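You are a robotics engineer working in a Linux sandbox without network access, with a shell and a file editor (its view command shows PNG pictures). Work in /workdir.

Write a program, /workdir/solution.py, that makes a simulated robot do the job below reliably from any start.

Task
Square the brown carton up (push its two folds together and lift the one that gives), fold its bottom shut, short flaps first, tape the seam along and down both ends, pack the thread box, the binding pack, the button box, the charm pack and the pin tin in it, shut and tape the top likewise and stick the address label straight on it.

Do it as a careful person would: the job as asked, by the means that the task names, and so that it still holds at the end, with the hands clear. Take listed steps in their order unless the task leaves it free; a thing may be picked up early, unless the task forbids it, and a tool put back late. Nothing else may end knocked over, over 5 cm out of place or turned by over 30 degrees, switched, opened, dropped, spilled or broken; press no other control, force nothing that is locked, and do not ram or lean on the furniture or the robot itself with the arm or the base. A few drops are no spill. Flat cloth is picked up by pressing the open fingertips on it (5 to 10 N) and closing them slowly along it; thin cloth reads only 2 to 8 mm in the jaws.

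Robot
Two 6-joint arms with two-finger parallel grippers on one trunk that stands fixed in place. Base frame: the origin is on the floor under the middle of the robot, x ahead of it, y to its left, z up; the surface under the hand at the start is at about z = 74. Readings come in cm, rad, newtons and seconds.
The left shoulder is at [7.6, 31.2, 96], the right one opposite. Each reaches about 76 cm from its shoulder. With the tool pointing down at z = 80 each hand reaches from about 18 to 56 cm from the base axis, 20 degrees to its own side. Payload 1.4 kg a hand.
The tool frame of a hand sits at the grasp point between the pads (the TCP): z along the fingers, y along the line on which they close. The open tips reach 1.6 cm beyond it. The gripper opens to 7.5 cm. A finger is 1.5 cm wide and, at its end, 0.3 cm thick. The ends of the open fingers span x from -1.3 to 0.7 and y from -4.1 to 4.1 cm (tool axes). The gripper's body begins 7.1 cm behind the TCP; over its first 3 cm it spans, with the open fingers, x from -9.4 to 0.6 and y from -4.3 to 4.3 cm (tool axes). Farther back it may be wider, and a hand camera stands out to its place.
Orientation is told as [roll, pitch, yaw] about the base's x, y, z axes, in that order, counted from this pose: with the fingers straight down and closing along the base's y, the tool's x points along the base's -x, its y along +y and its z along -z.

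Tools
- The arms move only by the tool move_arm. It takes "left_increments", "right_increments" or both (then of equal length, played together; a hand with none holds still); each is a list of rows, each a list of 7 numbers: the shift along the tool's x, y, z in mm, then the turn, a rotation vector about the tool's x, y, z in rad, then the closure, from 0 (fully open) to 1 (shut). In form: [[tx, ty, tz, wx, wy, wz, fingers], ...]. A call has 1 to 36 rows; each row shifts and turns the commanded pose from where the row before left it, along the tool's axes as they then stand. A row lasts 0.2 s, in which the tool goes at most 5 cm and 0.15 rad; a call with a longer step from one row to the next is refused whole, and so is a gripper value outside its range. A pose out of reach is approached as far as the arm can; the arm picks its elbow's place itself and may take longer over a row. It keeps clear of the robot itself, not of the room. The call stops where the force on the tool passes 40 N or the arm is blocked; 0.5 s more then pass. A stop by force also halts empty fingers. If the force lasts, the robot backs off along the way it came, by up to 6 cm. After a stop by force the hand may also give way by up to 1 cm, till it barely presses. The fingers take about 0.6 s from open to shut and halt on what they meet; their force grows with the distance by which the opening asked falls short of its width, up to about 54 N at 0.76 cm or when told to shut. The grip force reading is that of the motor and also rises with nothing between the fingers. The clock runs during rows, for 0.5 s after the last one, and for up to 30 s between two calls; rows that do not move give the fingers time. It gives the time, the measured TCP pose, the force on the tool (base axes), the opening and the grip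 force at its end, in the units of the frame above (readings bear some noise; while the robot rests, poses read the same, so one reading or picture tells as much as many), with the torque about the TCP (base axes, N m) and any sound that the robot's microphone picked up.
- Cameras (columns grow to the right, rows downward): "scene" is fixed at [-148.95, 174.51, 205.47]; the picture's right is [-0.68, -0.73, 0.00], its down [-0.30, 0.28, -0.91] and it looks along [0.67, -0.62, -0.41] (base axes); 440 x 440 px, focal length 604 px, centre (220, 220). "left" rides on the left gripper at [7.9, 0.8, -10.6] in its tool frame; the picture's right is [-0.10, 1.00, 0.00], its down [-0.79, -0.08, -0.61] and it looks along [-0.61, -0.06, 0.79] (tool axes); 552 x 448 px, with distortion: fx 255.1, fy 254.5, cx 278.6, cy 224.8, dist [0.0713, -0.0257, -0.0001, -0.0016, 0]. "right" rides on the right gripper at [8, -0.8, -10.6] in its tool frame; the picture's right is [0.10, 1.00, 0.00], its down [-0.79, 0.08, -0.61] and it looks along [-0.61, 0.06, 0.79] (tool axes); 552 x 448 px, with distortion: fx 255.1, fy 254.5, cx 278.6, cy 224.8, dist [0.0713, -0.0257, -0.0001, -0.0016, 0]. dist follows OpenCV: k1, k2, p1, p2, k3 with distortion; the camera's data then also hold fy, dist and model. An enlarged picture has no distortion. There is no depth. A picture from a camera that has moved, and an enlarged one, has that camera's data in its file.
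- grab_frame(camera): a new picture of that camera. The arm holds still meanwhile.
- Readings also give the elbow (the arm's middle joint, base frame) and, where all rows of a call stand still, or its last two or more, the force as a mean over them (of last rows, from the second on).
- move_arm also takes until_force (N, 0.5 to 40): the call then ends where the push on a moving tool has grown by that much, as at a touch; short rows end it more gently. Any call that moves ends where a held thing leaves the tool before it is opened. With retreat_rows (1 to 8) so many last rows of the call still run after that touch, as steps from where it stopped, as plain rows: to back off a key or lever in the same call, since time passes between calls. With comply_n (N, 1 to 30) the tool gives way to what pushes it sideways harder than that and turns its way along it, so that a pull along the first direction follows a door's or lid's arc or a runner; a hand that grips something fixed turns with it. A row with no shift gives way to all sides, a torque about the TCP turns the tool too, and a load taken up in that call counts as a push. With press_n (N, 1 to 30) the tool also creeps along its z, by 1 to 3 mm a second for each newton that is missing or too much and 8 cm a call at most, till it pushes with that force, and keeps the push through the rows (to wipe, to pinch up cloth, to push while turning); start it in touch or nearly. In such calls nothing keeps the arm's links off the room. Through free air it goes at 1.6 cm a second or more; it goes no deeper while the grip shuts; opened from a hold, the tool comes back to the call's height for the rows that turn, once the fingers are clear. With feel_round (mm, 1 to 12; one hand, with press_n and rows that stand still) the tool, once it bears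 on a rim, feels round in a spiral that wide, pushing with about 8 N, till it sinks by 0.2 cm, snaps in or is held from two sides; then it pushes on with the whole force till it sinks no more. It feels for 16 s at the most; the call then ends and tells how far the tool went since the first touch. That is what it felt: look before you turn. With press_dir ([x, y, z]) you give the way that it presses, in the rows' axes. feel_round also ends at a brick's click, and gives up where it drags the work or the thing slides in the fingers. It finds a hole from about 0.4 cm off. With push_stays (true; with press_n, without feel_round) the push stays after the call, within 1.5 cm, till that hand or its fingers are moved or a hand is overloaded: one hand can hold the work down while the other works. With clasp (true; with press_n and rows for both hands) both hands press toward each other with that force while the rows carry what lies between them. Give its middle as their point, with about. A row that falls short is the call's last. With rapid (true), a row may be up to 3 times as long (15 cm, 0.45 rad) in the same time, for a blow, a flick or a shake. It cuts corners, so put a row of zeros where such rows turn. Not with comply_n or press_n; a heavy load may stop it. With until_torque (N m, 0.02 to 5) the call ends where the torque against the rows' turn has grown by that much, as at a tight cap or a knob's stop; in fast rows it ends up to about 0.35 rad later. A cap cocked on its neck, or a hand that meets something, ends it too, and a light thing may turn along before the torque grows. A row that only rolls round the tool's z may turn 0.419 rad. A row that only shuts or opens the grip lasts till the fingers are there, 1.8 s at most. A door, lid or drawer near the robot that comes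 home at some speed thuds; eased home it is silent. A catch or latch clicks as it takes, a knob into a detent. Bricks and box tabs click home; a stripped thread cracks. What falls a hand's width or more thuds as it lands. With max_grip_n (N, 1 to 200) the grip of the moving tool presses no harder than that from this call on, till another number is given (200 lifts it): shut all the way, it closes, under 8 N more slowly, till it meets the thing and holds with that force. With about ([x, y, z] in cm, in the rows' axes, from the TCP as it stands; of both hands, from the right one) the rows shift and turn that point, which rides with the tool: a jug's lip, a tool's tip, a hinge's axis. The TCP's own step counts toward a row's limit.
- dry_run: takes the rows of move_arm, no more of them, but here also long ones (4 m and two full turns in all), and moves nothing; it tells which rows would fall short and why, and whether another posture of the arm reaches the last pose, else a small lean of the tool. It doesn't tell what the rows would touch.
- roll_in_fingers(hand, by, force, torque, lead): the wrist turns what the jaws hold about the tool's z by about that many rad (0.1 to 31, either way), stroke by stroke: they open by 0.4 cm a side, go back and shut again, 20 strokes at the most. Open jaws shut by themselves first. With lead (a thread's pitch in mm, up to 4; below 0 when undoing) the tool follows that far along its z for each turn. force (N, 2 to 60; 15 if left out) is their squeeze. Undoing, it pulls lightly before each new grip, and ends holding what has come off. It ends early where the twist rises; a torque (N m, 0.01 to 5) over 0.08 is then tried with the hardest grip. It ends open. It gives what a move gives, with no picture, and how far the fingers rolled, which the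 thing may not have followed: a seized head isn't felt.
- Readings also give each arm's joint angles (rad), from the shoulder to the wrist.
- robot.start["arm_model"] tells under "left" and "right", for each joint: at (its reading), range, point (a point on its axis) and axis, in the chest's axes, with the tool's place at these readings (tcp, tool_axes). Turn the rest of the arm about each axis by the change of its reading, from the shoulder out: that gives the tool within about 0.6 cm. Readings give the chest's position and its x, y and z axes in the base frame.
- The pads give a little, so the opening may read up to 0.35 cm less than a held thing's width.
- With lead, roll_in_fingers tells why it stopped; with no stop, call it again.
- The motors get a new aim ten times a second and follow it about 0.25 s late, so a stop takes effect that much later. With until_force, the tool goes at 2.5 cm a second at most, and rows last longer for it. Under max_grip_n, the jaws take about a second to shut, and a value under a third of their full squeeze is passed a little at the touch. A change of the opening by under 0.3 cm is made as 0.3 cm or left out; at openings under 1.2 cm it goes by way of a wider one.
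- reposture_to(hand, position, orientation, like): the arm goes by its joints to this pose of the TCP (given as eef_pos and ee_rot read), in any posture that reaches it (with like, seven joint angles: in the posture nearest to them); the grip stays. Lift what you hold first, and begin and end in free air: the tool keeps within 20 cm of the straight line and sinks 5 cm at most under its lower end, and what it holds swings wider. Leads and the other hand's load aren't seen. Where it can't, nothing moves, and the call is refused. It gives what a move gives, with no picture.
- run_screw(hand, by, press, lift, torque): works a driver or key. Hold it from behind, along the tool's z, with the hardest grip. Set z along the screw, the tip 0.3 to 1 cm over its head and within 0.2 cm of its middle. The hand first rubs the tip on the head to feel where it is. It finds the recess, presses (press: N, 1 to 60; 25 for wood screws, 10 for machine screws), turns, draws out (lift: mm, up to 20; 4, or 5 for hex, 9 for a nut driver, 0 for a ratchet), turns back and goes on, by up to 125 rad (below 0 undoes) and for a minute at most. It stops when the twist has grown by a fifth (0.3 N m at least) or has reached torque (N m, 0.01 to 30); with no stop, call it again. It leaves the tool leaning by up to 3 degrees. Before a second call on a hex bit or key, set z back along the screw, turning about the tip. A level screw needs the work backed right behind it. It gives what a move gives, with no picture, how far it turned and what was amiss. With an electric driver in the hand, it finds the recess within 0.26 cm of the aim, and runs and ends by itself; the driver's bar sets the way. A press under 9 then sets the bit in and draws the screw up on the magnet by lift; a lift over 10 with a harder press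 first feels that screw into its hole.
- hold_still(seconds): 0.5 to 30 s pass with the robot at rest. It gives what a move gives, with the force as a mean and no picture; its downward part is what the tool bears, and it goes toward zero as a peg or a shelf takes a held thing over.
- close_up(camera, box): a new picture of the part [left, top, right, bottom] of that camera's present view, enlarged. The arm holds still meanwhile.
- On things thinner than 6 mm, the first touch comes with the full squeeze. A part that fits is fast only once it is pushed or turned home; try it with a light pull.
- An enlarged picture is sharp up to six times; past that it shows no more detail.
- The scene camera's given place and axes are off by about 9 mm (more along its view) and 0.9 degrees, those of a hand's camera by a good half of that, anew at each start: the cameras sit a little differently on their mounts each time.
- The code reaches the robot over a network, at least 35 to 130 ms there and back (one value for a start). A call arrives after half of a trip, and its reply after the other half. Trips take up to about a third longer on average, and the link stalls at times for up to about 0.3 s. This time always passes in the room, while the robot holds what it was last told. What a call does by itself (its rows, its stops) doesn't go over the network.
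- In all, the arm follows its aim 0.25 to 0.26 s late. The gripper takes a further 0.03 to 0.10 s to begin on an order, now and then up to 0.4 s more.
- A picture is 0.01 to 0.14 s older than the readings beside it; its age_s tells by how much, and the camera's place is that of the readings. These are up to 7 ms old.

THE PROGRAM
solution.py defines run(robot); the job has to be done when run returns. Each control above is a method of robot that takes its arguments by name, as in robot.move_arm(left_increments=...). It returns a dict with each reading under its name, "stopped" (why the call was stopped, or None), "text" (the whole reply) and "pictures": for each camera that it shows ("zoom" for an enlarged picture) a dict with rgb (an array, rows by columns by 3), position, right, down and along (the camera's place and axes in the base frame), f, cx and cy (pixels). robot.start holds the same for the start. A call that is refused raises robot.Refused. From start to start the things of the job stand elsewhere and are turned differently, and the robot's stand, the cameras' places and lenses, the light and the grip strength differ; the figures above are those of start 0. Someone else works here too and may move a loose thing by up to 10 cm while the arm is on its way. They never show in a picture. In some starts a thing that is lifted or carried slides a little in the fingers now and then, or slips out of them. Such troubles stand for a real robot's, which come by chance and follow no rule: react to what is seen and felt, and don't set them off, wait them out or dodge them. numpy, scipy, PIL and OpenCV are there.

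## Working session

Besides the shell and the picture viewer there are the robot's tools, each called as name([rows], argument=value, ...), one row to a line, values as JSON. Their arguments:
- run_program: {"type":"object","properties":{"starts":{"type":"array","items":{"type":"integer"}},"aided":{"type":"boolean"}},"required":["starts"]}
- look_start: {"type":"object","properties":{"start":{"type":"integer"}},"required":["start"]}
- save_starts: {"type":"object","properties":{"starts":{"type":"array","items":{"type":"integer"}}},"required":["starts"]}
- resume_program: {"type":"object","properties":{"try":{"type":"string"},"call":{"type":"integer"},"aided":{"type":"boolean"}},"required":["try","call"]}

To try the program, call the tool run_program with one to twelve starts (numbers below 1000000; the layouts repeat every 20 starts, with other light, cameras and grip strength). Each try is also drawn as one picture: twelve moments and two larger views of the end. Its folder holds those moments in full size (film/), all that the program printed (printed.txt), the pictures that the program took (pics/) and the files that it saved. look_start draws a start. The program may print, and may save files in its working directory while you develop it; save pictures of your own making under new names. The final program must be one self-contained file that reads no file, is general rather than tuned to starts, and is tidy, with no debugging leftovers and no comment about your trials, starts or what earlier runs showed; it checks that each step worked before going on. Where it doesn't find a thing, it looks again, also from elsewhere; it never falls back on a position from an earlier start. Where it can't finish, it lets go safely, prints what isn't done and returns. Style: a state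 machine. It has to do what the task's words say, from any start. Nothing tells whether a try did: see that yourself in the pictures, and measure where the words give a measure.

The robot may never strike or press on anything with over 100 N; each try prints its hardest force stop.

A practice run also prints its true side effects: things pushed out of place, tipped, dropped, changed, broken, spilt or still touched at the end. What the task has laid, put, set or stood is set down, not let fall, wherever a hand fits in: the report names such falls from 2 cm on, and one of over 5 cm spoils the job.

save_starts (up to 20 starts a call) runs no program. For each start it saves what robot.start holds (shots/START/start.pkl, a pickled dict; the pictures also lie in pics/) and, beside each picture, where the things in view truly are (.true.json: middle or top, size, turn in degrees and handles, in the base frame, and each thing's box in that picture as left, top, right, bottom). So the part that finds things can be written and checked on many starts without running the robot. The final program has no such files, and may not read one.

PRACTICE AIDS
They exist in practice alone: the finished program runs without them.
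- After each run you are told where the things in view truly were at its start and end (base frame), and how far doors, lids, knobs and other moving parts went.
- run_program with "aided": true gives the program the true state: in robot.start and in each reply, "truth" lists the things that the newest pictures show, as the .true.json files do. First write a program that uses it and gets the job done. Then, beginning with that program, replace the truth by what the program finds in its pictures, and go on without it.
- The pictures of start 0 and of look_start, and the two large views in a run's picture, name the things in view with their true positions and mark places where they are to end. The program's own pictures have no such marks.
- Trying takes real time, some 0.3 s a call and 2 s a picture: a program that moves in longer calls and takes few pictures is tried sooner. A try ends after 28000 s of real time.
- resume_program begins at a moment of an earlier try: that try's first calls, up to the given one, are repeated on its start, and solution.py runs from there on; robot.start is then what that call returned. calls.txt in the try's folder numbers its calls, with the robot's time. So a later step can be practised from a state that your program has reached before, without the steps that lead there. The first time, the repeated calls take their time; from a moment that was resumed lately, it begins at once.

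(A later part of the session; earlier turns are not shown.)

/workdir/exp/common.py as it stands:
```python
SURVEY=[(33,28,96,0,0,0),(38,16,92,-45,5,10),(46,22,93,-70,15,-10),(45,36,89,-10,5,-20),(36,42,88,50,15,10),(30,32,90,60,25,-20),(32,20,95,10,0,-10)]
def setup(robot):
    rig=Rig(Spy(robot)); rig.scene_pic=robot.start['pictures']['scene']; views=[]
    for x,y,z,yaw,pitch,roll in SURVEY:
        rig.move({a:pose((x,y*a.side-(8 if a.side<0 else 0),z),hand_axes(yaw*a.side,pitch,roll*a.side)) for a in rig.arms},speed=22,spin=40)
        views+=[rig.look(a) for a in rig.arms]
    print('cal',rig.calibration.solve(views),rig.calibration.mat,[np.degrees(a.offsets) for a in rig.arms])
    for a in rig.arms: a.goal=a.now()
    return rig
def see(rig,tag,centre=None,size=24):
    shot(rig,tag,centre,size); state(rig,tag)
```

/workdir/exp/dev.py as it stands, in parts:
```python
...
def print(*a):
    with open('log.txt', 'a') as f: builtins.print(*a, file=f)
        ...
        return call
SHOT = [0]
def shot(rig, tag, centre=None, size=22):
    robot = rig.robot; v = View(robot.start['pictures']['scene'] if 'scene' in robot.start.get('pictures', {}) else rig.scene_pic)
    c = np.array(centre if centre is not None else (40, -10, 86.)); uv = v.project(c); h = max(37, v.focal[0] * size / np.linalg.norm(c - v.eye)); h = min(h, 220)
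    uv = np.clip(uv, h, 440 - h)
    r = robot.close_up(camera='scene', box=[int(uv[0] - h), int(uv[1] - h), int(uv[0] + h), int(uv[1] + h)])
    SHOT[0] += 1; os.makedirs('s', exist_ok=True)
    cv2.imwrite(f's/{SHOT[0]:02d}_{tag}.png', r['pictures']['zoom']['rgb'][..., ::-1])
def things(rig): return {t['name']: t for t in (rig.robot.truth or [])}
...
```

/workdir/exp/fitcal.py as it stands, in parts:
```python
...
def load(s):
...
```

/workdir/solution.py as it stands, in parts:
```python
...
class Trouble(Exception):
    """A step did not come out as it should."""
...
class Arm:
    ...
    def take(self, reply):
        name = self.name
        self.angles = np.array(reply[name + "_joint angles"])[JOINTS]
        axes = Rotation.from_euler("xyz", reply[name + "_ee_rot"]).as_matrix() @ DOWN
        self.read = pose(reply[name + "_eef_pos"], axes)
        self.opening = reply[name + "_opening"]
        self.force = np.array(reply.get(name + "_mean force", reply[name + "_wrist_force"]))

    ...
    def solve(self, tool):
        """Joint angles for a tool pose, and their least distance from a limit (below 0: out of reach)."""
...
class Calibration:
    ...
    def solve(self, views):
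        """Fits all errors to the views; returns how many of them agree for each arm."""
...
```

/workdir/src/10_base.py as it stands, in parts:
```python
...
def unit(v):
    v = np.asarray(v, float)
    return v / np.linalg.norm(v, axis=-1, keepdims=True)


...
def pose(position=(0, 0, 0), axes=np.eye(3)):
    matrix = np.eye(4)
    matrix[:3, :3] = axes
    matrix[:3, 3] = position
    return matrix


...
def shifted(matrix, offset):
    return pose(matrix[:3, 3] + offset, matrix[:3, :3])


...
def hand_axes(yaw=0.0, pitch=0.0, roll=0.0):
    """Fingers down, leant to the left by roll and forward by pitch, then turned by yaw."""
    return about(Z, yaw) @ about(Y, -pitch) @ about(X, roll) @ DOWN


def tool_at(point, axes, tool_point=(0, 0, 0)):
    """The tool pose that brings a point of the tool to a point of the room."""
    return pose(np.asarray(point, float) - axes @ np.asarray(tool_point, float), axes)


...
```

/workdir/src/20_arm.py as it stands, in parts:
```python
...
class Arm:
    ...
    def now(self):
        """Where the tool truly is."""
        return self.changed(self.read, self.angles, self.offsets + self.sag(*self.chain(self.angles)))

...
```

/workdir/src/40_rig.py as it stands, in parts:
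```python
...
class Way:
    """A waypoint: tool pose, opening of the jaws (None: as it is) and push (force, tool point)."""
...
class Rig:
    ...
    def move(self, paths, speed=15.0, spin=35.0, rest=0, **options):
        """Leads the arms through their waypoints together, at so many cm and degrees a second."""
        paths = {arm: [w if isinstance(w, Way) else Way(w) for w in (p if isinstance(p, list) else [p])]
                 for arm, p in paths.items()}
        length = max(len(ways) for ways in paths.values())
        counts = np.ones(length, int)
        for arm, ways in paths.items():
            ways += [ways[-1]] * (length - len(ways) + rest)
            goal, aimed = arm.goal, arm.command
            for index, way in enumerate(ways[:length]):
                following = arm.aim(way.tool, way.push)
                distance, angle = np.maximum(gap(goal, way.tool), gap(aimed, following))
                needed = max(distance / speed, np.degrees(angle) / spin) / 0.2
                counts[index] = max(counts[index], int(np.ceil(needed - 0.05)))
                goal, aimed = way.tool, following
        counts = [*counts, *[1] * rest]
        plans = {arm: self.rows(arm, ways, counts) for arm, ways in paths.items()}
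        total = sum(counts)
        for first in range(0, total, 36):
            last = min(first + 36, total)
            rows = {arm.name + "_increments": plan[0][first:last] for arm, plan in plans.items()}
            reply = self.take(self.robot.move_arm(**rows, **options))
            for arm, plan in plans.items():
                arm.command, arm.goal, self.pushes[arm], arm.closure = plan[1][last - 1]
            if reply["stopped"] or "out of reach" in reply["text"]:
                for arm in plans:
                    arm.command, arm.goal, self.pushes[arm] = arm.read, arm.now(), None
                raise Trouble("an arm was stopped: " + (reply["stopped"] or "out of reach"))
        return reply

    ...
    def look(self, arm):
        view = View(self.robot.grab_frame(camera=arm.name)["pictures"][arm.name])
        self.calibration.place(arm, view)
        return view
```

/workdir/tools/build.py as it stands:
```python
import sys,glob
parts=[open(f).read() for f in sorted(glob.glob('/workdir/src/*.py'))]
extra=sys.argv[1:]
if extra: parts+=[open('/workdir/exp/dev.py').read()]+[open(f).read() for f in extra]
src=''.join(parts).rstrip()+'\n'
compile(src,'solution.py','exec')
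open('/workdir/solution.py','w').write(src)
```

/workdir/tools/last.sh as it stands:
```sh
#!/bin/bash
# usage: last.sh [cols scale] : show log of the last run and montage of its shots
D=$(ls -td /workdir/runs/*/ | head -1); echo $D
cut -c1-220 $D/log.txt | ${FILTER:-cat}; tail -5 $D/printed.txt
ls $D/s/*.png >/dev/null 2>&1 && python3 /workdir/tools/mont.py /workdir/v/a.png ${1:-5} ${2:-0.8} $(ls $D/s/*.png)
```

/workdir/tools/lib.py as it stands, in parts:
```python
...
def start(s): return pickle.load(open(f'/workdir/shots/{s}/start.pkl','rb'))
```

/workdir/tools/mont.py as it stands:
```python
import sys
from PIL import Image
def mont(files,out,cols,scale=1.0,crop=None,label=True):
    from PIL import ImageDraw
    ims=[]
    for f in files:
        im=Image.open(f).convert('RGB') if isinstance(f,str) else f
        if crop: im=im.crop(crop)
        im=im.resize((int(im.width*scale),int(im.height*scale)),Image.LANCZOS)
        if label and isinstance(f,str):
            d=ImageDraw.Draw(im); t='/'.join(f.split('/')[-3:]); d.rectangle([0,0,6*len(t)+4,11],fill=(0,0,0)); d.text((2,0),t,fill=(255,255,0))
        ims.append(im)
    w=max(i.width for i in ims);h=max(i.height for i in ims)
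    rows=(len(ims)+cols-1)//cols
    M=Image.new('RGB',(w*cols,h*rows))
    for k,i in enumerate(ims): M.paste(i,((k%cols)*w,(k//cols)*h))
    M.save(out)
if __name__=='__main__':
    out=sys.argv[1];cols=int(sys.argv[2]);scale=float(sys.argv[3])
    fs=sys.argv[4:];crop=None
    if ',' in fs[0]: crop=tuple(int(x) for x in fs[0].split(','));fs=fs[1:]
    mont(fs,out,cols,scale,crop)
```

View /workdir/v/a.png

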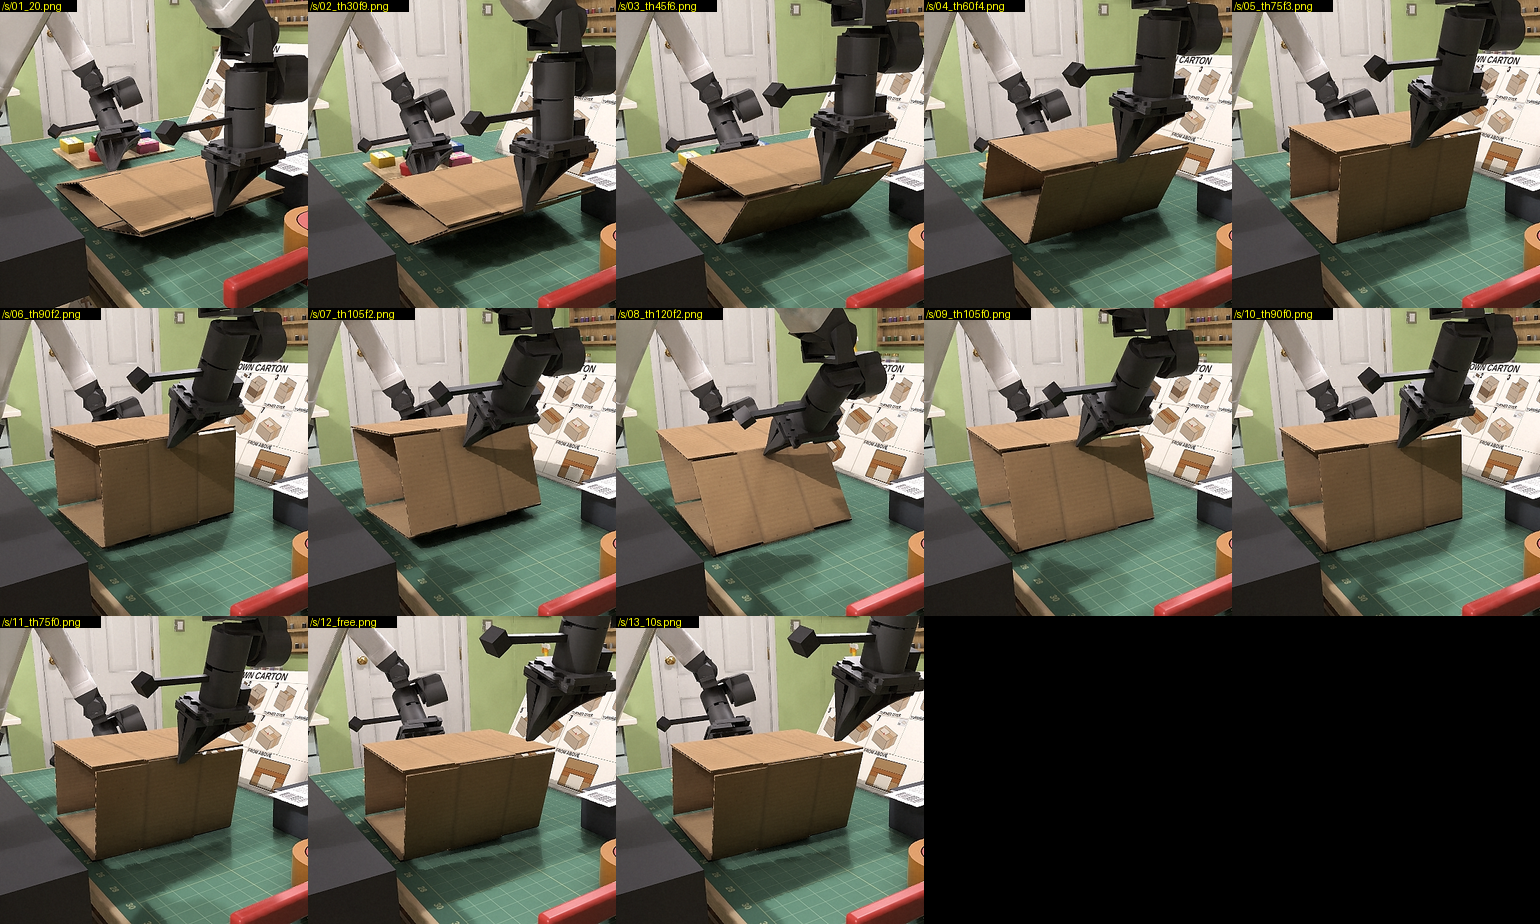

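```bash
cd /workdir
cat >> exp/common.py <<'EOF'
def brief(rig,tag,centre=None,size=24):
    shot(rig,tag,centre,size); T=things(rig); s=f'[{rig.robot.n} t={rig.robot.last["time_s"]}] {tag}:'
    for n in ('brown carton','red tape gun'):
        if n in T: s+=f' {n.split()[-1]} {T[n]["centre"]} yaw {T[n]["yaw"]} tilt {T[n]["tilt"]};'
    s+=' '+' '.join(''.join(w[0] for w in n.split()[2:])+'='+str(int(t['now'])) for n,t in sorted(T.items()) if 'now' in t)
    for a in rig.arms:
        d=a.now(); s+=f' |{a.name[0]} e{(d[:3,3]-a.goal[:3,3]).round(1)} F{a.force.round(0)} o{a.opening}'
    print(s)
def snap(rig,arm,tag):
    v=rig.look(arm); SHOT[0]+=1; os.makedirs('h',exist_ok=True); cv2.imwrite(f'h/{SHOT[0]:02d}_{tag}.png',v.rgb[...,::-1]); return v
EOF
cat > exp/e6.py <<'EOF'
def run(robot):
    rig=setup(robot);L,R=rig.arms
    aL=hand_axes(0,0,-45);aR=hand_axes(0,0,0);tl=(-.1,0,1.6);tr=(-.1,0,0.6);x=39.5
    rig.move({L:[Way(tool_at((x,5,80),aL,tl),0),tool_at((x,4.3,74.2),aL,tl)],R:[Way(tool_at((x,-37.5,84),aR,tl),0),tool_at((x,-37.5,74.2),aR,tl)]})
    def at(th,f,down=2.0,roll=0,steep=None,tr=tr):
        t=np.radians(th);fold=np.array([x,-20.2-15.9*np.cos(t),74.4+15.9*np.sin(t)]);left=np.array([x,3.2,74.2]);d=unit(fold-left)
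        dr=d if steep is None else np.array([0,-np.cos(np.radians(steep)),np.sin(np.radians(steep))])
        return {L:Way(tool_at(left,aL,tl),push=(d*(1,1,0)*f-Z*down,tl)),R:Way(tool_at(fold,hand_axes(0,0,roll),tr),push=(-dr*f,tr))}
    for th,f in((2,3),(5,16),(8,20),(12,18),(20,13)):
        rig.move(at(th,f,tr=(-.1,0,1.1)),speed=4,spin=10)
    for th,f,r in((30,9,0),(45,6,-10),(60,5,-20),(75,4,-30),(90,4,-40)):
        rig.move(at(th,f,roll=r),speed=6,spin=20); brief(rig,f'th{th}f{f}',(40,-12,84),28)
    rig.move(at(97,6,roll=-45,steep=70),speed=6,spin=20); brief(rig,'97',(40,-12,84),28)
    rig.move({L:[shifted(L.goal,(0,5,6)),shifted(L.goal,(0,22,16))]}); brief(rig,'leftoff',(40,-12,84),28)
    for th,f in((105,6),(120,5),(135,4),(143,3)):
        rig.move({R:at(th,f,roll=-45,steep=80)[R]},speed=6,spin=20); brief(rig,f'th{th}f{f}',(40,-8,84),28)
    for th,f in((120,1),(100,0),(85,0)):
        rig.move({R:at(th,f,roll=-45,steep=80)[R]},speed=6,spin=20)
    rig.move({R:shifted(R.goal,(0,-5,6))}); brief(rig,'free',(40,-12,84),28)
    for k,(p,ax) in enumerate((((46,-48,93),hand_axes(0,0,0)),((56,-49,87),hand_axes(0,15,0)),((55,-59,83),hand_axes(40,25,20)),((38,-57,84),hand_axes(30,20,20)))):
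        rig.move({R:Way(pose(p,ax),7.5)}); snap(rig,R,f'gun{k}')
EOF
python3 tools/build.py exp/common.py exp/e6.py
```

```text
(no output)
```

run_program(starts=[16], aided=true)

```text
start 16: the program crashed; ended at 34 s after 37 calls; force stops 0; side effects: kit carton back is still touched; kit carton left is still touched; picture: runs/010_start16/film.png
truly, at the start (base frame, cm): brown carton middle [39.5, -8.5, 74.2], turned -90.0 degrees; thread box middle [56.0, 25.0, 76.1], turned -90.0 degrees; brown carton inside top [35.0, -8.5, 82.3], turned -90.0 degrees; binding pack middle [47.0, 25.0, 75.6], turned -90.0 degrees; button box middle [38.0, 26.0, 75.9], turned -90.0 degrees; charm pack middle [53.0, 14.3, 75.8], turned -90.0 degrees; pin tin middle [41.0, 14.5, 75.7], turned -90.0 degrees; address label middle [59.9, -31.0, 81.5], turned -90.0 degrees; brown carton front bottom flap middle [30.4, -8.5, 74.2], turned to 0.0 degrees (shut 90.0, open 0.0); brown carton left bottom flap middle [30.8, -5.0, 74.8], turned to 0.0 degrees (shut 90.0, open 0.0); brown carton left wall middle [39.5, -5.0, 74.8], turned to 2.0 degrees (shut 90.0, open 0.0); brown carton back bottom flap middle [30.4, -24.5, 75.1], turned to 0.0 degrees (shut 90.0, open 0.0); order board middle [47.0, 20.5, 74.3], turned -90.0 degrees; brown carton back wall middle [39.5, -24.5, 75.1], turned to 178.0 degrees (shut 90.0, open 0.0); brown carton right bottom flap middle [30.8, -28.0, 74.5], turned to -0.0 degrees (shut 90.0, open 0.0); brown carton right wall middle [39.5, -28.0, 74.5], turned to 2.0 degrees (shut 90.0, open 0.0)
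truly, at the end (base frame, cm): brown carton middle [39.5, -8.4, 74.3], turned -90.0 degrees; thread box middle [56.0, 25.0, 76.1], turned -90.0 degrees; brown carton inside top [35.0, -8.5, 82.5], turned -90.0 degrees; binding pack middle [47.0, 25.0, 75.6], turned -90.0 degrees; button box middle [38.0, 26.0, 75.9], turned -90.0 degrees; charm pack middle [53.0, 14.3, 75.8], turned -90.0 degrees; pin tin middle [41.0, 14.5, 75.7], turned -90.0 degrees; address label middle [59.9, -31.0, 81.5], turned -90.0 degrees; brown carton left wall middle [39.5, 3.0, 82.6], turned to 88.6 degrees (shut 90.0, open 0.0); brown carton right wall middle [39.5, -20.4, 82.4], turned to 88.6 degrees (shut 90.0, open 0.0); brown carton left bottom flap middle [30.7, 3.0, 82.6], turned to 0.0 degrees (shut 90.0, open 0.0); brown carton back wall middle [39.5, -9.0, 90.7], turned to 91.4 degrees (shut 90.0, open 0.0); brown carton left top flap middle [48.2, 3.0, 82.6], turned to 0.0 degrees (shut 90.0, open 0.0); brown carton right bottom flap middle [30.8, -20.4, 82.3], turned to -0.0 degrees (shut 90.0, open 0.0); brown carton right top flap middle [48.2, -20.4, 82.3], turned to -0.0 degrees (shut 90.0, open 0.0); brown carton back bottom flap middle [30.3, -9.0, 90.7], turned to 0.0 degrees (shut 90.0, open 0.0)
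truly, parts that move: brown carton front bottom flap turns from 90 (shut) to 0 (open) degrees: 0 at the start, 0 to 0 on the way, 0 at the end; brown carton left bottom flap turns from 90 (shut) to 0 (open) degrees: 0 at the start, 0 to 0 on the way, 0 at the end; brown carton left wall turns from 90 (shut) to 0 (open) degrees: 2 at the start, 2 to 88.6 on the way, 88.6 at the end; brown carton back bottom flap turns from 90 (shut) to 0 (open) degrees: 0 at the start, 0 to 0 on the way, 0 at the end; brown carton back wall turns from 90 (shut) to 0 (open) degrees: 178 at the start, 91.4 to 178 on the way, 91.4 at the end; brown carton right bottom flap turns from 90 (shut) to 0 (open) degrees: -0 at the start, -0 to -0 on the way, -0 at the end; brown carton right wall turns from 90 (shut) to 0 (open) degrees: 2 at the start, 2 to 88.6 on the way, 88.6 at the end; brown carton right top flap turns from 90 (shut) to 0 (open) degrees: -0 at the start, -0 to -0 on the way, -0 at the end
Traceback (most recent call last):
  File "solution.py", line 580, in run
    rig.move(at(97,6,roll=-45,steep=70),speed=6,spin=20); brief(rig,'97',(40,-12,84),28)
    ~~~~~~~~^^^^^^^^^^^^^^^^^^^^^^^^^^^^^^^^^^^^^^^^^^^^
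  File "solution.py", line 487, in move
    plans = {arm: self.rows(arm, ways, counts) for arm, ways in paths.items()}
                  ~~~~~~~~~^^^^^^^^^^^^^^^^^^^
  File "solution.py", line 459, in rows
    raise Trouble("the %s hand cannot reach %s" % (arm.name, tool[:3, 3].round(1)))
<run_path>.Trouble: the right hand cannot reach [ 39.4 -19.2  90.7]
```

```bash
cd /workdir && tools/last.sh 6 0.55; D=$(ls -td runs/*/ | head -1); python3 tools/mont.py v/b.png 2 1.3 $D/h/*.png
```

```text
/workdir/runs/010_start16/
cal [np.int64(7), np.int64(6)] [-0.    0.91  5.53] [array([-0.16, -0.97, -0.2 , -1.74, -0.53, -4.69]), array([-0.77, -0.46, -0.59, -1.19, -3.02,  0.13])]
[29 t=28.2] th30f9: carton [39.5, -8.4, 74.2] yaw -90.0 tilt 0; bbf=0 bw=152 lbf=0 ltf=0 lw=27 rbf=0 rtf=0 rw=27 |l e[ 0.1 -0.2  0.3] F[2. 8. 0.] o0.0 |r e[-0.1  0.3 -0.1] F[-0. -8.  2.] o0.0
[31 t=29.8] th45f6: carton [39.5, -8.4, 74.2] yaw -90.0 tilt 0; bbf=0 bw=137 lbf=0 ltf=0 lw=42 rbf=0 rtf=0 rw=42 |l e[ 0.1 -0.1  0.2] F[-1.  5.  3.] o0.0 |r e[-0.   0.2 -0.1] F[-1. -7.  2.] o0.0
[33 t=31.3] th60f5: carton [39.5, -8.4, 74.2] yaw -90.0 tilt 0; bbf=0 bw=122 lbf=0 ltf=0 lw=57 rbf=0 rtf=0 rw=57 |l e[ 0.1 -0.1  0.2] F[1. 3. 3.] o0.0 |r e[-0.   0.2  0.2] F[-1. -4.  2.] o0.0
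[35 t=32.8] th75f4: carton [39.5, -8.4, 74.3] yaw -90.0 tilt 0; bbf=0 bw=107 lbf=0 ltf=0 lw=72 rbf=0 rtf=0 rw=72 |l e[ 0.1 -0.   0.2] F[-0.  1.  1.] o0.0 |r e[-0.1  0.1  0.3] F[ 2. -3.  5.] o0.0
[37 t=34.3] th90f4: carton [39.5, -8.4, 74.3] yaw -90.0 tilt 1; bbf=0 bw=91 lbf=0 ltf=0 lw=88 rbf=0 rtf=0 rw=88 |l e[ 0.1 -0.   0.2] F[0. 3. 2.] o0.0 |r e[-0.2  0.2  0.5] F[ 1. -1.  6.] o0.0
    plans = {arm: self.rows(arm, ways, counts) for arm, ways in paths.items()}
                  ~~~~~~~~~^^^^^^^^^^^^^^^^^^^
  File "solution.py", line 459, in rows
    raise Trouble("the %s hand cannot reach %s" % (arm.name, tool[:3, 3].round(1)))
<run_path>.Trouble: the right hand cannot reach [ 39.4 -19.2  90.7]Traceback (most recent call last):
  File "/workdir/tools/mont.py", line 22, in <module>
    mont(fs,out,cols,scale,crop)
    ~~~~^^^^^^^^^^^^^^^^^^^^^^^^
  File "/workdir/tools/mont.py", line 7, in mont
    im=Image.open(f).convert('RGB') if isinstance(f,str) else f
       ~~~~~~~~~~^^^
    fp = builtins.open(filename, "rb")
FileNotFoundError: [Errno 2] No such file or directory: 'runs/010_start16//h/*.png'
```

View /workdir/v/a.png

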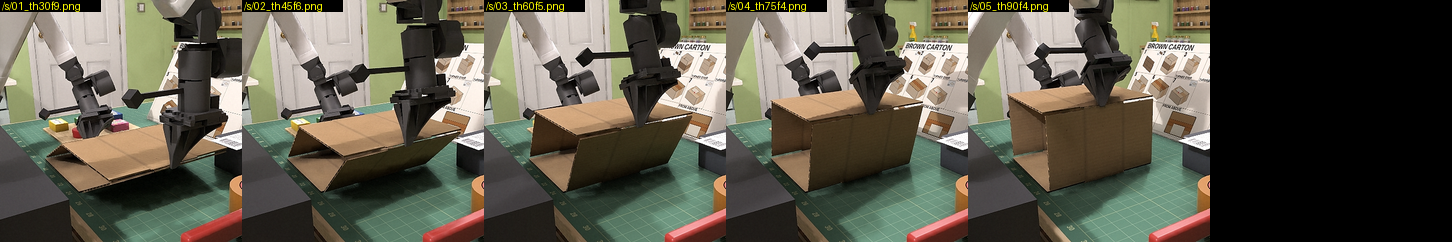

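View /workdir/v/b.png

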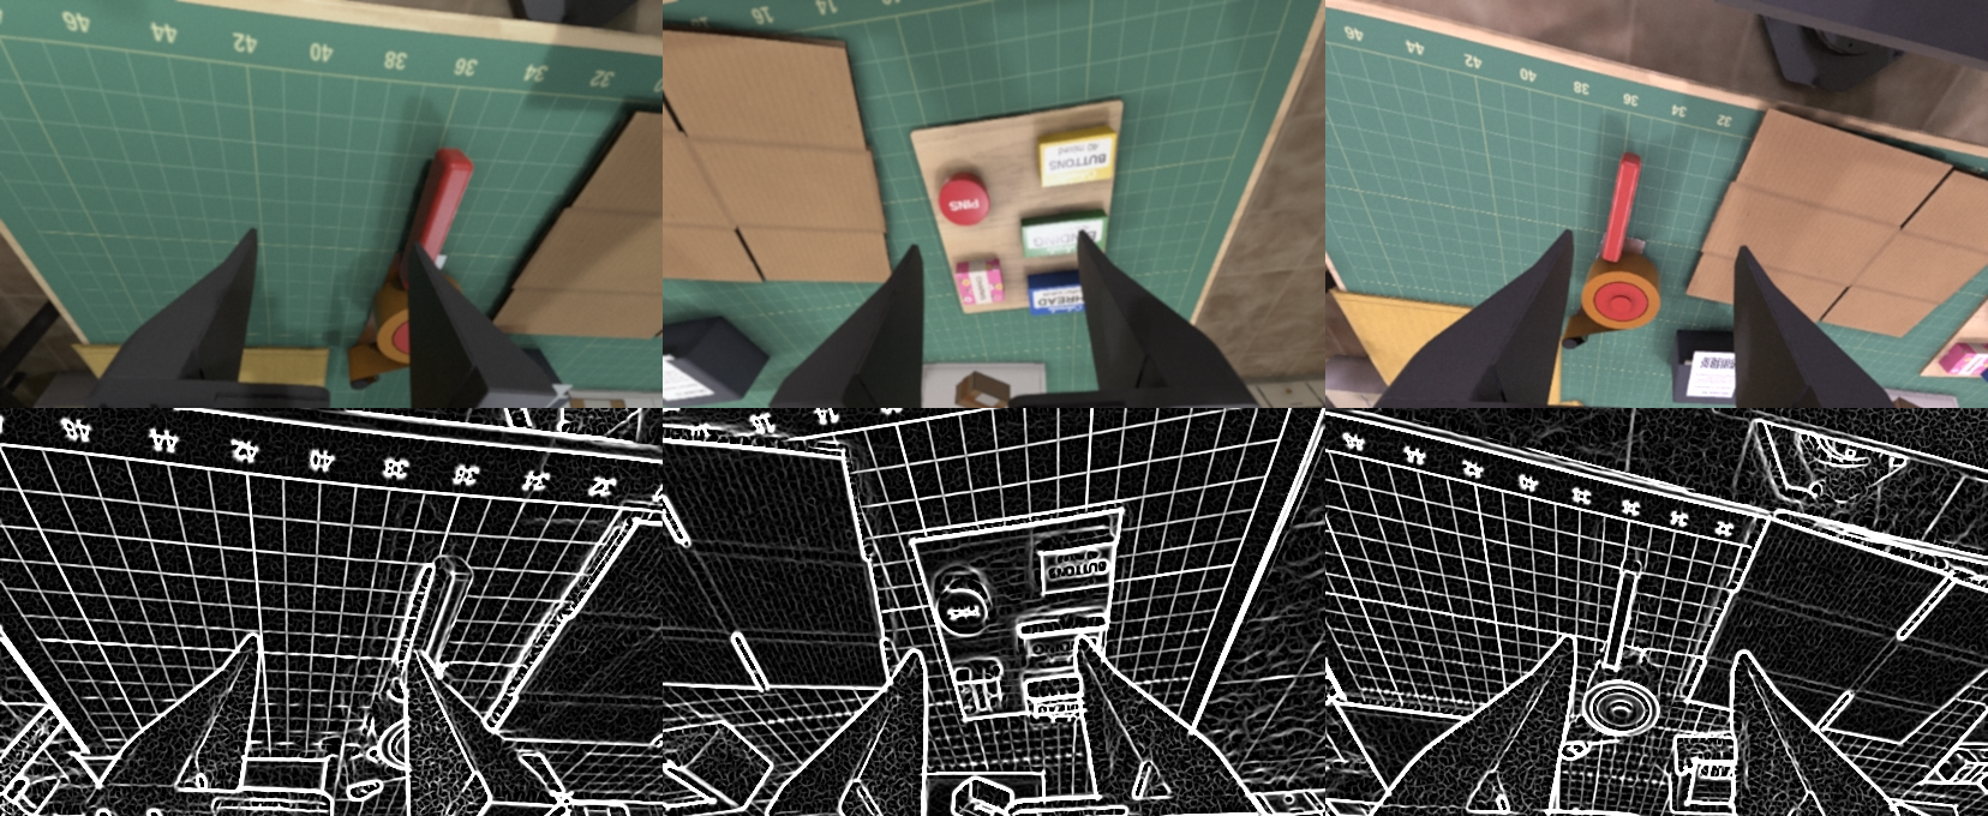

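```bash
cd /workdir && cat > tools/dry.py <<'EOF'
"""kinematics-only run of solution.py"""
import pickle,sys,os,numpy as np
os.makedirs('/tmp/dry',exist_ok=True); os.chdir('/tmp/dry')
if os.path.exists('log.txt'): os.remove('log.txt')
G={'DRY':True}; exec(compile(open('/workdir/solution.py').read(),'solution.py','exec'),G); G['DRY']=True
from scipy.spatial.transform import Rotation
class Fake:
    class Refused(Exception): pass
    def __init__(s):
        s.start=pickle.load(open('/workdir/shots/16/start.pkl','rb')); s.arms={n:G['Arm'](n,s.start) for n in('left','right')}
        s.cmd={n:a.read for n,a in s.arms.items()}; s.op={n:7.5 for n in s.arms}; s.t=0; s.worst={}
    def reply(s):
        r={'text':'','stopped':None,'time_s':round(s.t,1),'pictures':{}}
        for n,a in s.arms.items():
            q,m=a.solve(s.cmd[n]); r[n+'_joint angles']=np.insert(q,2,0); r[n+'_eef_pos']=s.cmd[n][:3,3]
            r[n+'_ee_rot']=Rotation.from_matrix(s.cmd[n][:3,:3]@G['DOWN']).as_euler('xyz'); r[n+'_opening']=s.op[n]; r[n+'_wrist_force']=[0,0,0]; r[n+'_grasp_force']=0; r[n+'_torque']=[0,0,0]
        return r
    def move_arm(s,**k):
        for n in s.arms:
            for row in k.get(n+'_increments',[]):
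                s.cmd[n]=s.cmd[n]@G['pose'](np.array(row[:3])/10,G['turn'](row[3:6])); s.op[n]=7.5*(1-row[6])
        s.t+=0.5+0.2*max(len(k.get(n+'_increments',[])) for n in s.arms); return s.reply()
    def hold_still(s,seconds): s.t+=seconds; return s.reply()
f=Fake(); G['run'](f); print('dry ok, t=%.0f'%f.t)
EOF
python3 - <<'EOF'
import re
s=open('/workdir/exp/dev.py').read()
s=s.replace("SHOT = [0]","SHOT = [0]; DRY = False").replace("size=22):\n","size=22):\n    if DRY: return\n")
open('/workdir/exp/dev.py','w').write(s)
s=open('/workdir/exp/common.py').read()
s=s.replace("        views+=[rig.look(a) for a in rig.arms]\n","        if not DRY: views+=[rig.look(a) for a in rig.arms]\n").replace("def snap(rig,arm,tag):\n","def snap(rig,arm,tag):\n    if DRY: return\n")
open('/workdir/exp/common.py','w').write(s)
s=open('/workdir/src/40_rig.py').read()
s=s.replace('''raise Trouble("the %s hand cannot reach %s" % (arm.name, tool[:3, 3].round(1)))''','''raise Trouble("the %s hand cannot reach %s %s" % (arm.name, tool[:3, 3].round(1), arm.solve(aimed)[0].round(2)))''')
open('/workdir/src/40_rig.py','w').write(s)
s=open('/workdir/exp/e6.py').read()
s=s.replace("hand_axes(0,0,roll),tr)","hand_axes(0,min(25,-roll),roll),tr)")
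open('/workdir/exp/e6.py','w').write(s)
EOF
cat > tools/b.sh <<'EOF'
#!/bin/bash
cd /workdir && python3 tools/build.py exp/common.py "$@" && python3 tools/dry.py 2>&1 | (grep -A1 -E 'in run|Trouble|Error|dry ok' || true) | cut -c1-250 | tail -6
EOF
chmod +x tools/b.sh; tools/b.sh exp/e6.py
```

```text
              ~~~~~~~~^^^
  File "solution.py", line 585, in run
    rig.move({R:at(th,f,roll=-45,steep=80)[R]},speed=6,spin=20); brief(rig,f'th{th}f{f}',(40,-8,84),28)
--
    raise Trouble("the %s hand cannot reach %s %s" % (arm.name, tool[:3, 3].round(1), arm.solve(aimed)[0].round(2)))
Trouble: the right hand cannot reach [39.2 -8.5 86. ] [0.8  1.04 0.96 1.54 2.32 1.18]
```

```bash
cd /workdir && sed -i 's/hand_axes(0,min(25,-roll),roll),tr)/hand_axes(0,min(th*0.3,-roll),roll),tr)/' exp/e6.py && tools/b.sh exp/e6.py
```

```text
              ~~~~~~~~^^^
  File "solution.py", line 590, in run
    rig.move({R:Way(pose(p,ax),7.5)}); snap(rig,R,f'gun{k}')
--
    raise Trouble("the %s hand cannot reach %s %s" % (arm.name, tool[:3, 3].round(1), arm.solve(aimed)[0].round(2)))
Trouble: the right hand cannot reach [ 46. -48.  93.] [-0.38  0.93  0.65  1.55  1.57 -0.38]
```

```bash
cd /workdir && sed -i 's/((46,-48,93),hand_axes(0,0,0)),((56,-49,87),hand_axes(0,15,0)),((55,-59,83),hand_axes(40,25,20)),((38,-57,84),hand_axes(30,20,20))/((50,-48,90),hand_axes(0,20,0)),((59,-50,84),hand_axes(0,35,0)),((52,-57,83),hand_axes(60,15,-20)),((38,-57,84),hand_axes(30,20,20))/' exp/e6.py && tools/b.sh exp/e6.py
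```

```text
dry ok, t=50
```

run_program(starts=[16], aided=true)

```text
start 16: the program ran to its end; ended at 60 s after 62 calls; force stops 0; side effects: none; picture: runs/011_start16/film.png
truly, at the start (base frame, cm): brown carton middle [39.5, -8.5, 74.2], turned -90.0 degrees; thread box middle [56.0, 25.0, 76.1], turned -90.0 degrees; brown carton inside top [35.0, -8.5, 82.3], turned -90.0 degrees; binding pack middle [47.0, 25.0, 75.6], turned -90.0 degrees; button box middle [38.0, 26.0, 75.9], turned -90.0 degrees; charm pack middle [53.0, 14.3, 75.8], turned -90.0 degrees; pin tin middle [41.0, 14.5, 75.7], turned -90.0 degrees; address label middle [59.9, -31.0, 81.5], turned -90.0 degrees; brown carton front bottom flap middle [30.4, -8.5, 74.2], turned to 0.0 degrees (shut 90.0, open 0.0); brown carton left bottom flap middle [30.8, -5.0, 74.8], turned to 0.0 degrees (shut 90.0, open 0.0); brown carton left wall middle [39.5, -5.0, 74.8], turned to 2.0 degrees (shut 90.0, open 0.0); brown carton back bottom flap middle [30.4, -24.5, 75.1], turned to 0.0 degrees (shut 90.0, open 0.0); order board middle [47.0, 20.5, 74.3], turned -90.0 degrees; brown carton back wall middle [39.5, -24.5, 75.1], turned to 178.0 degrees (shut 90.0, open 0.0); brown carton right bottom flap middle [30.8, -28.0, 74.5], turned to -0.0 degrees (shut 90.0, open 0.0); brown carton right wall middle [39.5, -28.0, 74.5], turned to 2.0 degrees (shut 90.0, open 0.0)
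truly, at the end (base frame, cm): brown carton middle [39.7, -7.4, 74.2], turned -89.0 degrees; thread box middle [56.0, 25.0, 76.1], turned -90.0 degrees; brown carton inside top [35.2, -7.5, 82.3], turned -89.0 degrees; binding pack middle [47.0, 25.0, 75.6], turned -90.0 degrees; button box middle [38.0, 26.0, 75.9], turned -90.0 degrees; charm pack middle [53.0, 14.3, 75.8], turned -90.0 degrees; pin tin middle [41.0, 14.5, 75.7], turned -90.0 degrees; address label middle [59.9, -31.0, 81.5], turned -90.0 degrees; red tape gun middle [44.9, -47.0, 76.9], turned 0.0 degrees; order board middle [47.0, 20.5, 74.3], turned -90.0 degrees; brown carton left wall middle [39.4, 3.3, 82.3], turned to 83.1 degrees (shut 90.0, open 0.0); brown carton left bottom flap middle [30.7, 3.2, 82.3], turned to -1.4 degrees (shut 90.0, open 0.0); brown carton left top flap middle [48.2, 3.5, 82.3], turned to 0.0 degrees (shut 90.0, open 0.0); brown carton back wall middle [39.8, -9.3, 90.4], turned to 96.9 degrees (shut 90.0, open 0.0); brown carton back bottom flap middle [30.6, -9.6, 90.3], turned to 1.6 degrees (shut 90.0, open 0.0); brown carton back top flap middle [48.9, -9.1, 90.4], turned to 0.0 degrees (shut 90.0, open 0.0)
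truly, parts that move: brown carton front bottom flap turns from 90 (shut) to 0 (open) degrees: 0 at the start, 0 to 0.1 on the way, 0.1 at the end; brown carton left bottom flap turns from 90 (shut) to 0 (open) degrees: 0 at the start, -1.4 to 0 on the way, -1.4 at the end; brown carton left wall turns from 90 (shut) to 0 (open) degrees: 2 at the start, 2 to 94 on the way, 83.1 at the end; brown carton back bottom flap turns from 90 (shut) to 0 (open) degrees: 0 at the start, 0 to 4.3 on the way, 1.6 at the end; brown carton back wall turns from 90 (shut) to 0 (open) degrees: 178 at the start, 45 to 178 on the way, 96.9 at the end; brown carton right bottom flap turns from 90 (shut) to 0 (open) degrees: -0 at the start, -0 to -0 on the way, -0 at the end; brown carton right wall turns from 90 (shut) to 0 (open) degrees: 2 at the start, 2 to 135 on the way, 83.1 at the end; brown carton right top flap turns from 90 (shut) to 0 (open) degrees: -0 at the start, -0 to -0 on the way, -0 at the end
```

```bash
cd /workdir && FILTER="tail -8" tools/last.sh 6 0.55; D=$(ls -td runs/*/ | head -1); python3 tools/mont.py v/b.png 2 1.3 $D/h/*.png
```

```text
/workdir/runs/011_start16/
[37 t=34.8] th90f4: carton [39.5, -8.4, 74.3] yaw -90.0 tilt 1; bbf=0 bw=92 lbf=0 ltf=0 lw=87 rbf=0 rtf=0 rw=87 |l e[ 0.2 -0.   0.2] F[1. 1. 0.] o0.0 |r e[-0.4  0.   0.7] F[-2. -3.  4.] o0.0
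[39 t=36.0] 97: carton [39.5, -8.4, 74.3] yaw -90.0 tilt 1; bbf=0 bw=86 lbf=0 ltf=0 lw=94 rbf=0 rtf=0 rw=94 |l e[ 0.1 -0.   0.2] F[-3.  4.  2.] o0.0 |r e[-0.4 -0.1  0.7] F[-3. -3.  9.] o0.0
[41 t=38.7] leftoff: carton [39.5, -8.4, 74.2] yaw -90.0 tilt 0; bbf=0 btf=0 bw=86 fbf=0 rbf=0 rtf=0 rw=93 |l e[-0.2  0.1 -0.1] F[-4. -1. -1.] o0.0 |r e[-0.4 -0.1  0.7] F[-2. -2.  9.] o0.0
[43 t=39.9] th105f6: carton [39.5, -8.4, 74.2] yaw -90.0 tilt 0; bbf=0 btf=0 bw=78 fbf=0 rbf=0 rtf=0 rw=101 |l e[-0.2  0.1 -0.1] F[-1. -0.  0.] o0.0 |r e[-0.4 -0.3  0.9] F[-4. -3.  9.] o0.0
[45 t=41.4] th120f5: carton [39.6, -8.2, 74.2] yaw -90.0 tilt 0; bbf=0 btf=0 bw=53 fbf=0 ftf=0 rbf=0 rtf=0 rw=126 |l e[-0.2  0.1 -0.1] F[-1.  0. -1.] o0.0 |r e[-0.3  0.5 -0.9] F[-2. -2.  2.] o0.0
[47 t=42.9] th135f4: carton [39.6, -7.9, 74.2] yaw -90.0 tilt 0; bbf=0 btf=0 bw=45 fbf=0 ftf=0 rbf=0 rtf=0 rw=135 |l e[-0.2  0.1 -0.1] F[-0. -0.  0.] o0.0 |r e[-0.3 -0.4 -0.1] F[-1. -4.  4.] o0.0
[49 t=44.0] th143f3: carton [39.7, -7.4, 74.2] yaw -89.0 tilt 0; bbf=4 btf=0 bw=45 fbf=0 ftf=0 rbf=0 rtf=0 rw=135 |l e[-0.2  0.1 -0.1] F[-1. -0. -0.] o0.0 |r e[-0.1 -1.3  1.7] F[-0. -6.  7.] o0.0
[54 t=50.4] free: carton [39.7, -7.4, 74.2] yaw -89.0 tilt 0; bbf=1 btf=0 bw=96 lw=83 rbf=0 rtf=0 rw=83 |l e[-0.2  0.1 -0.1] F[-1. -0.  1.] o0.0 |r e[-0.1  0.1 -0.1] F[-0. -1. -1.] o0.0
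```

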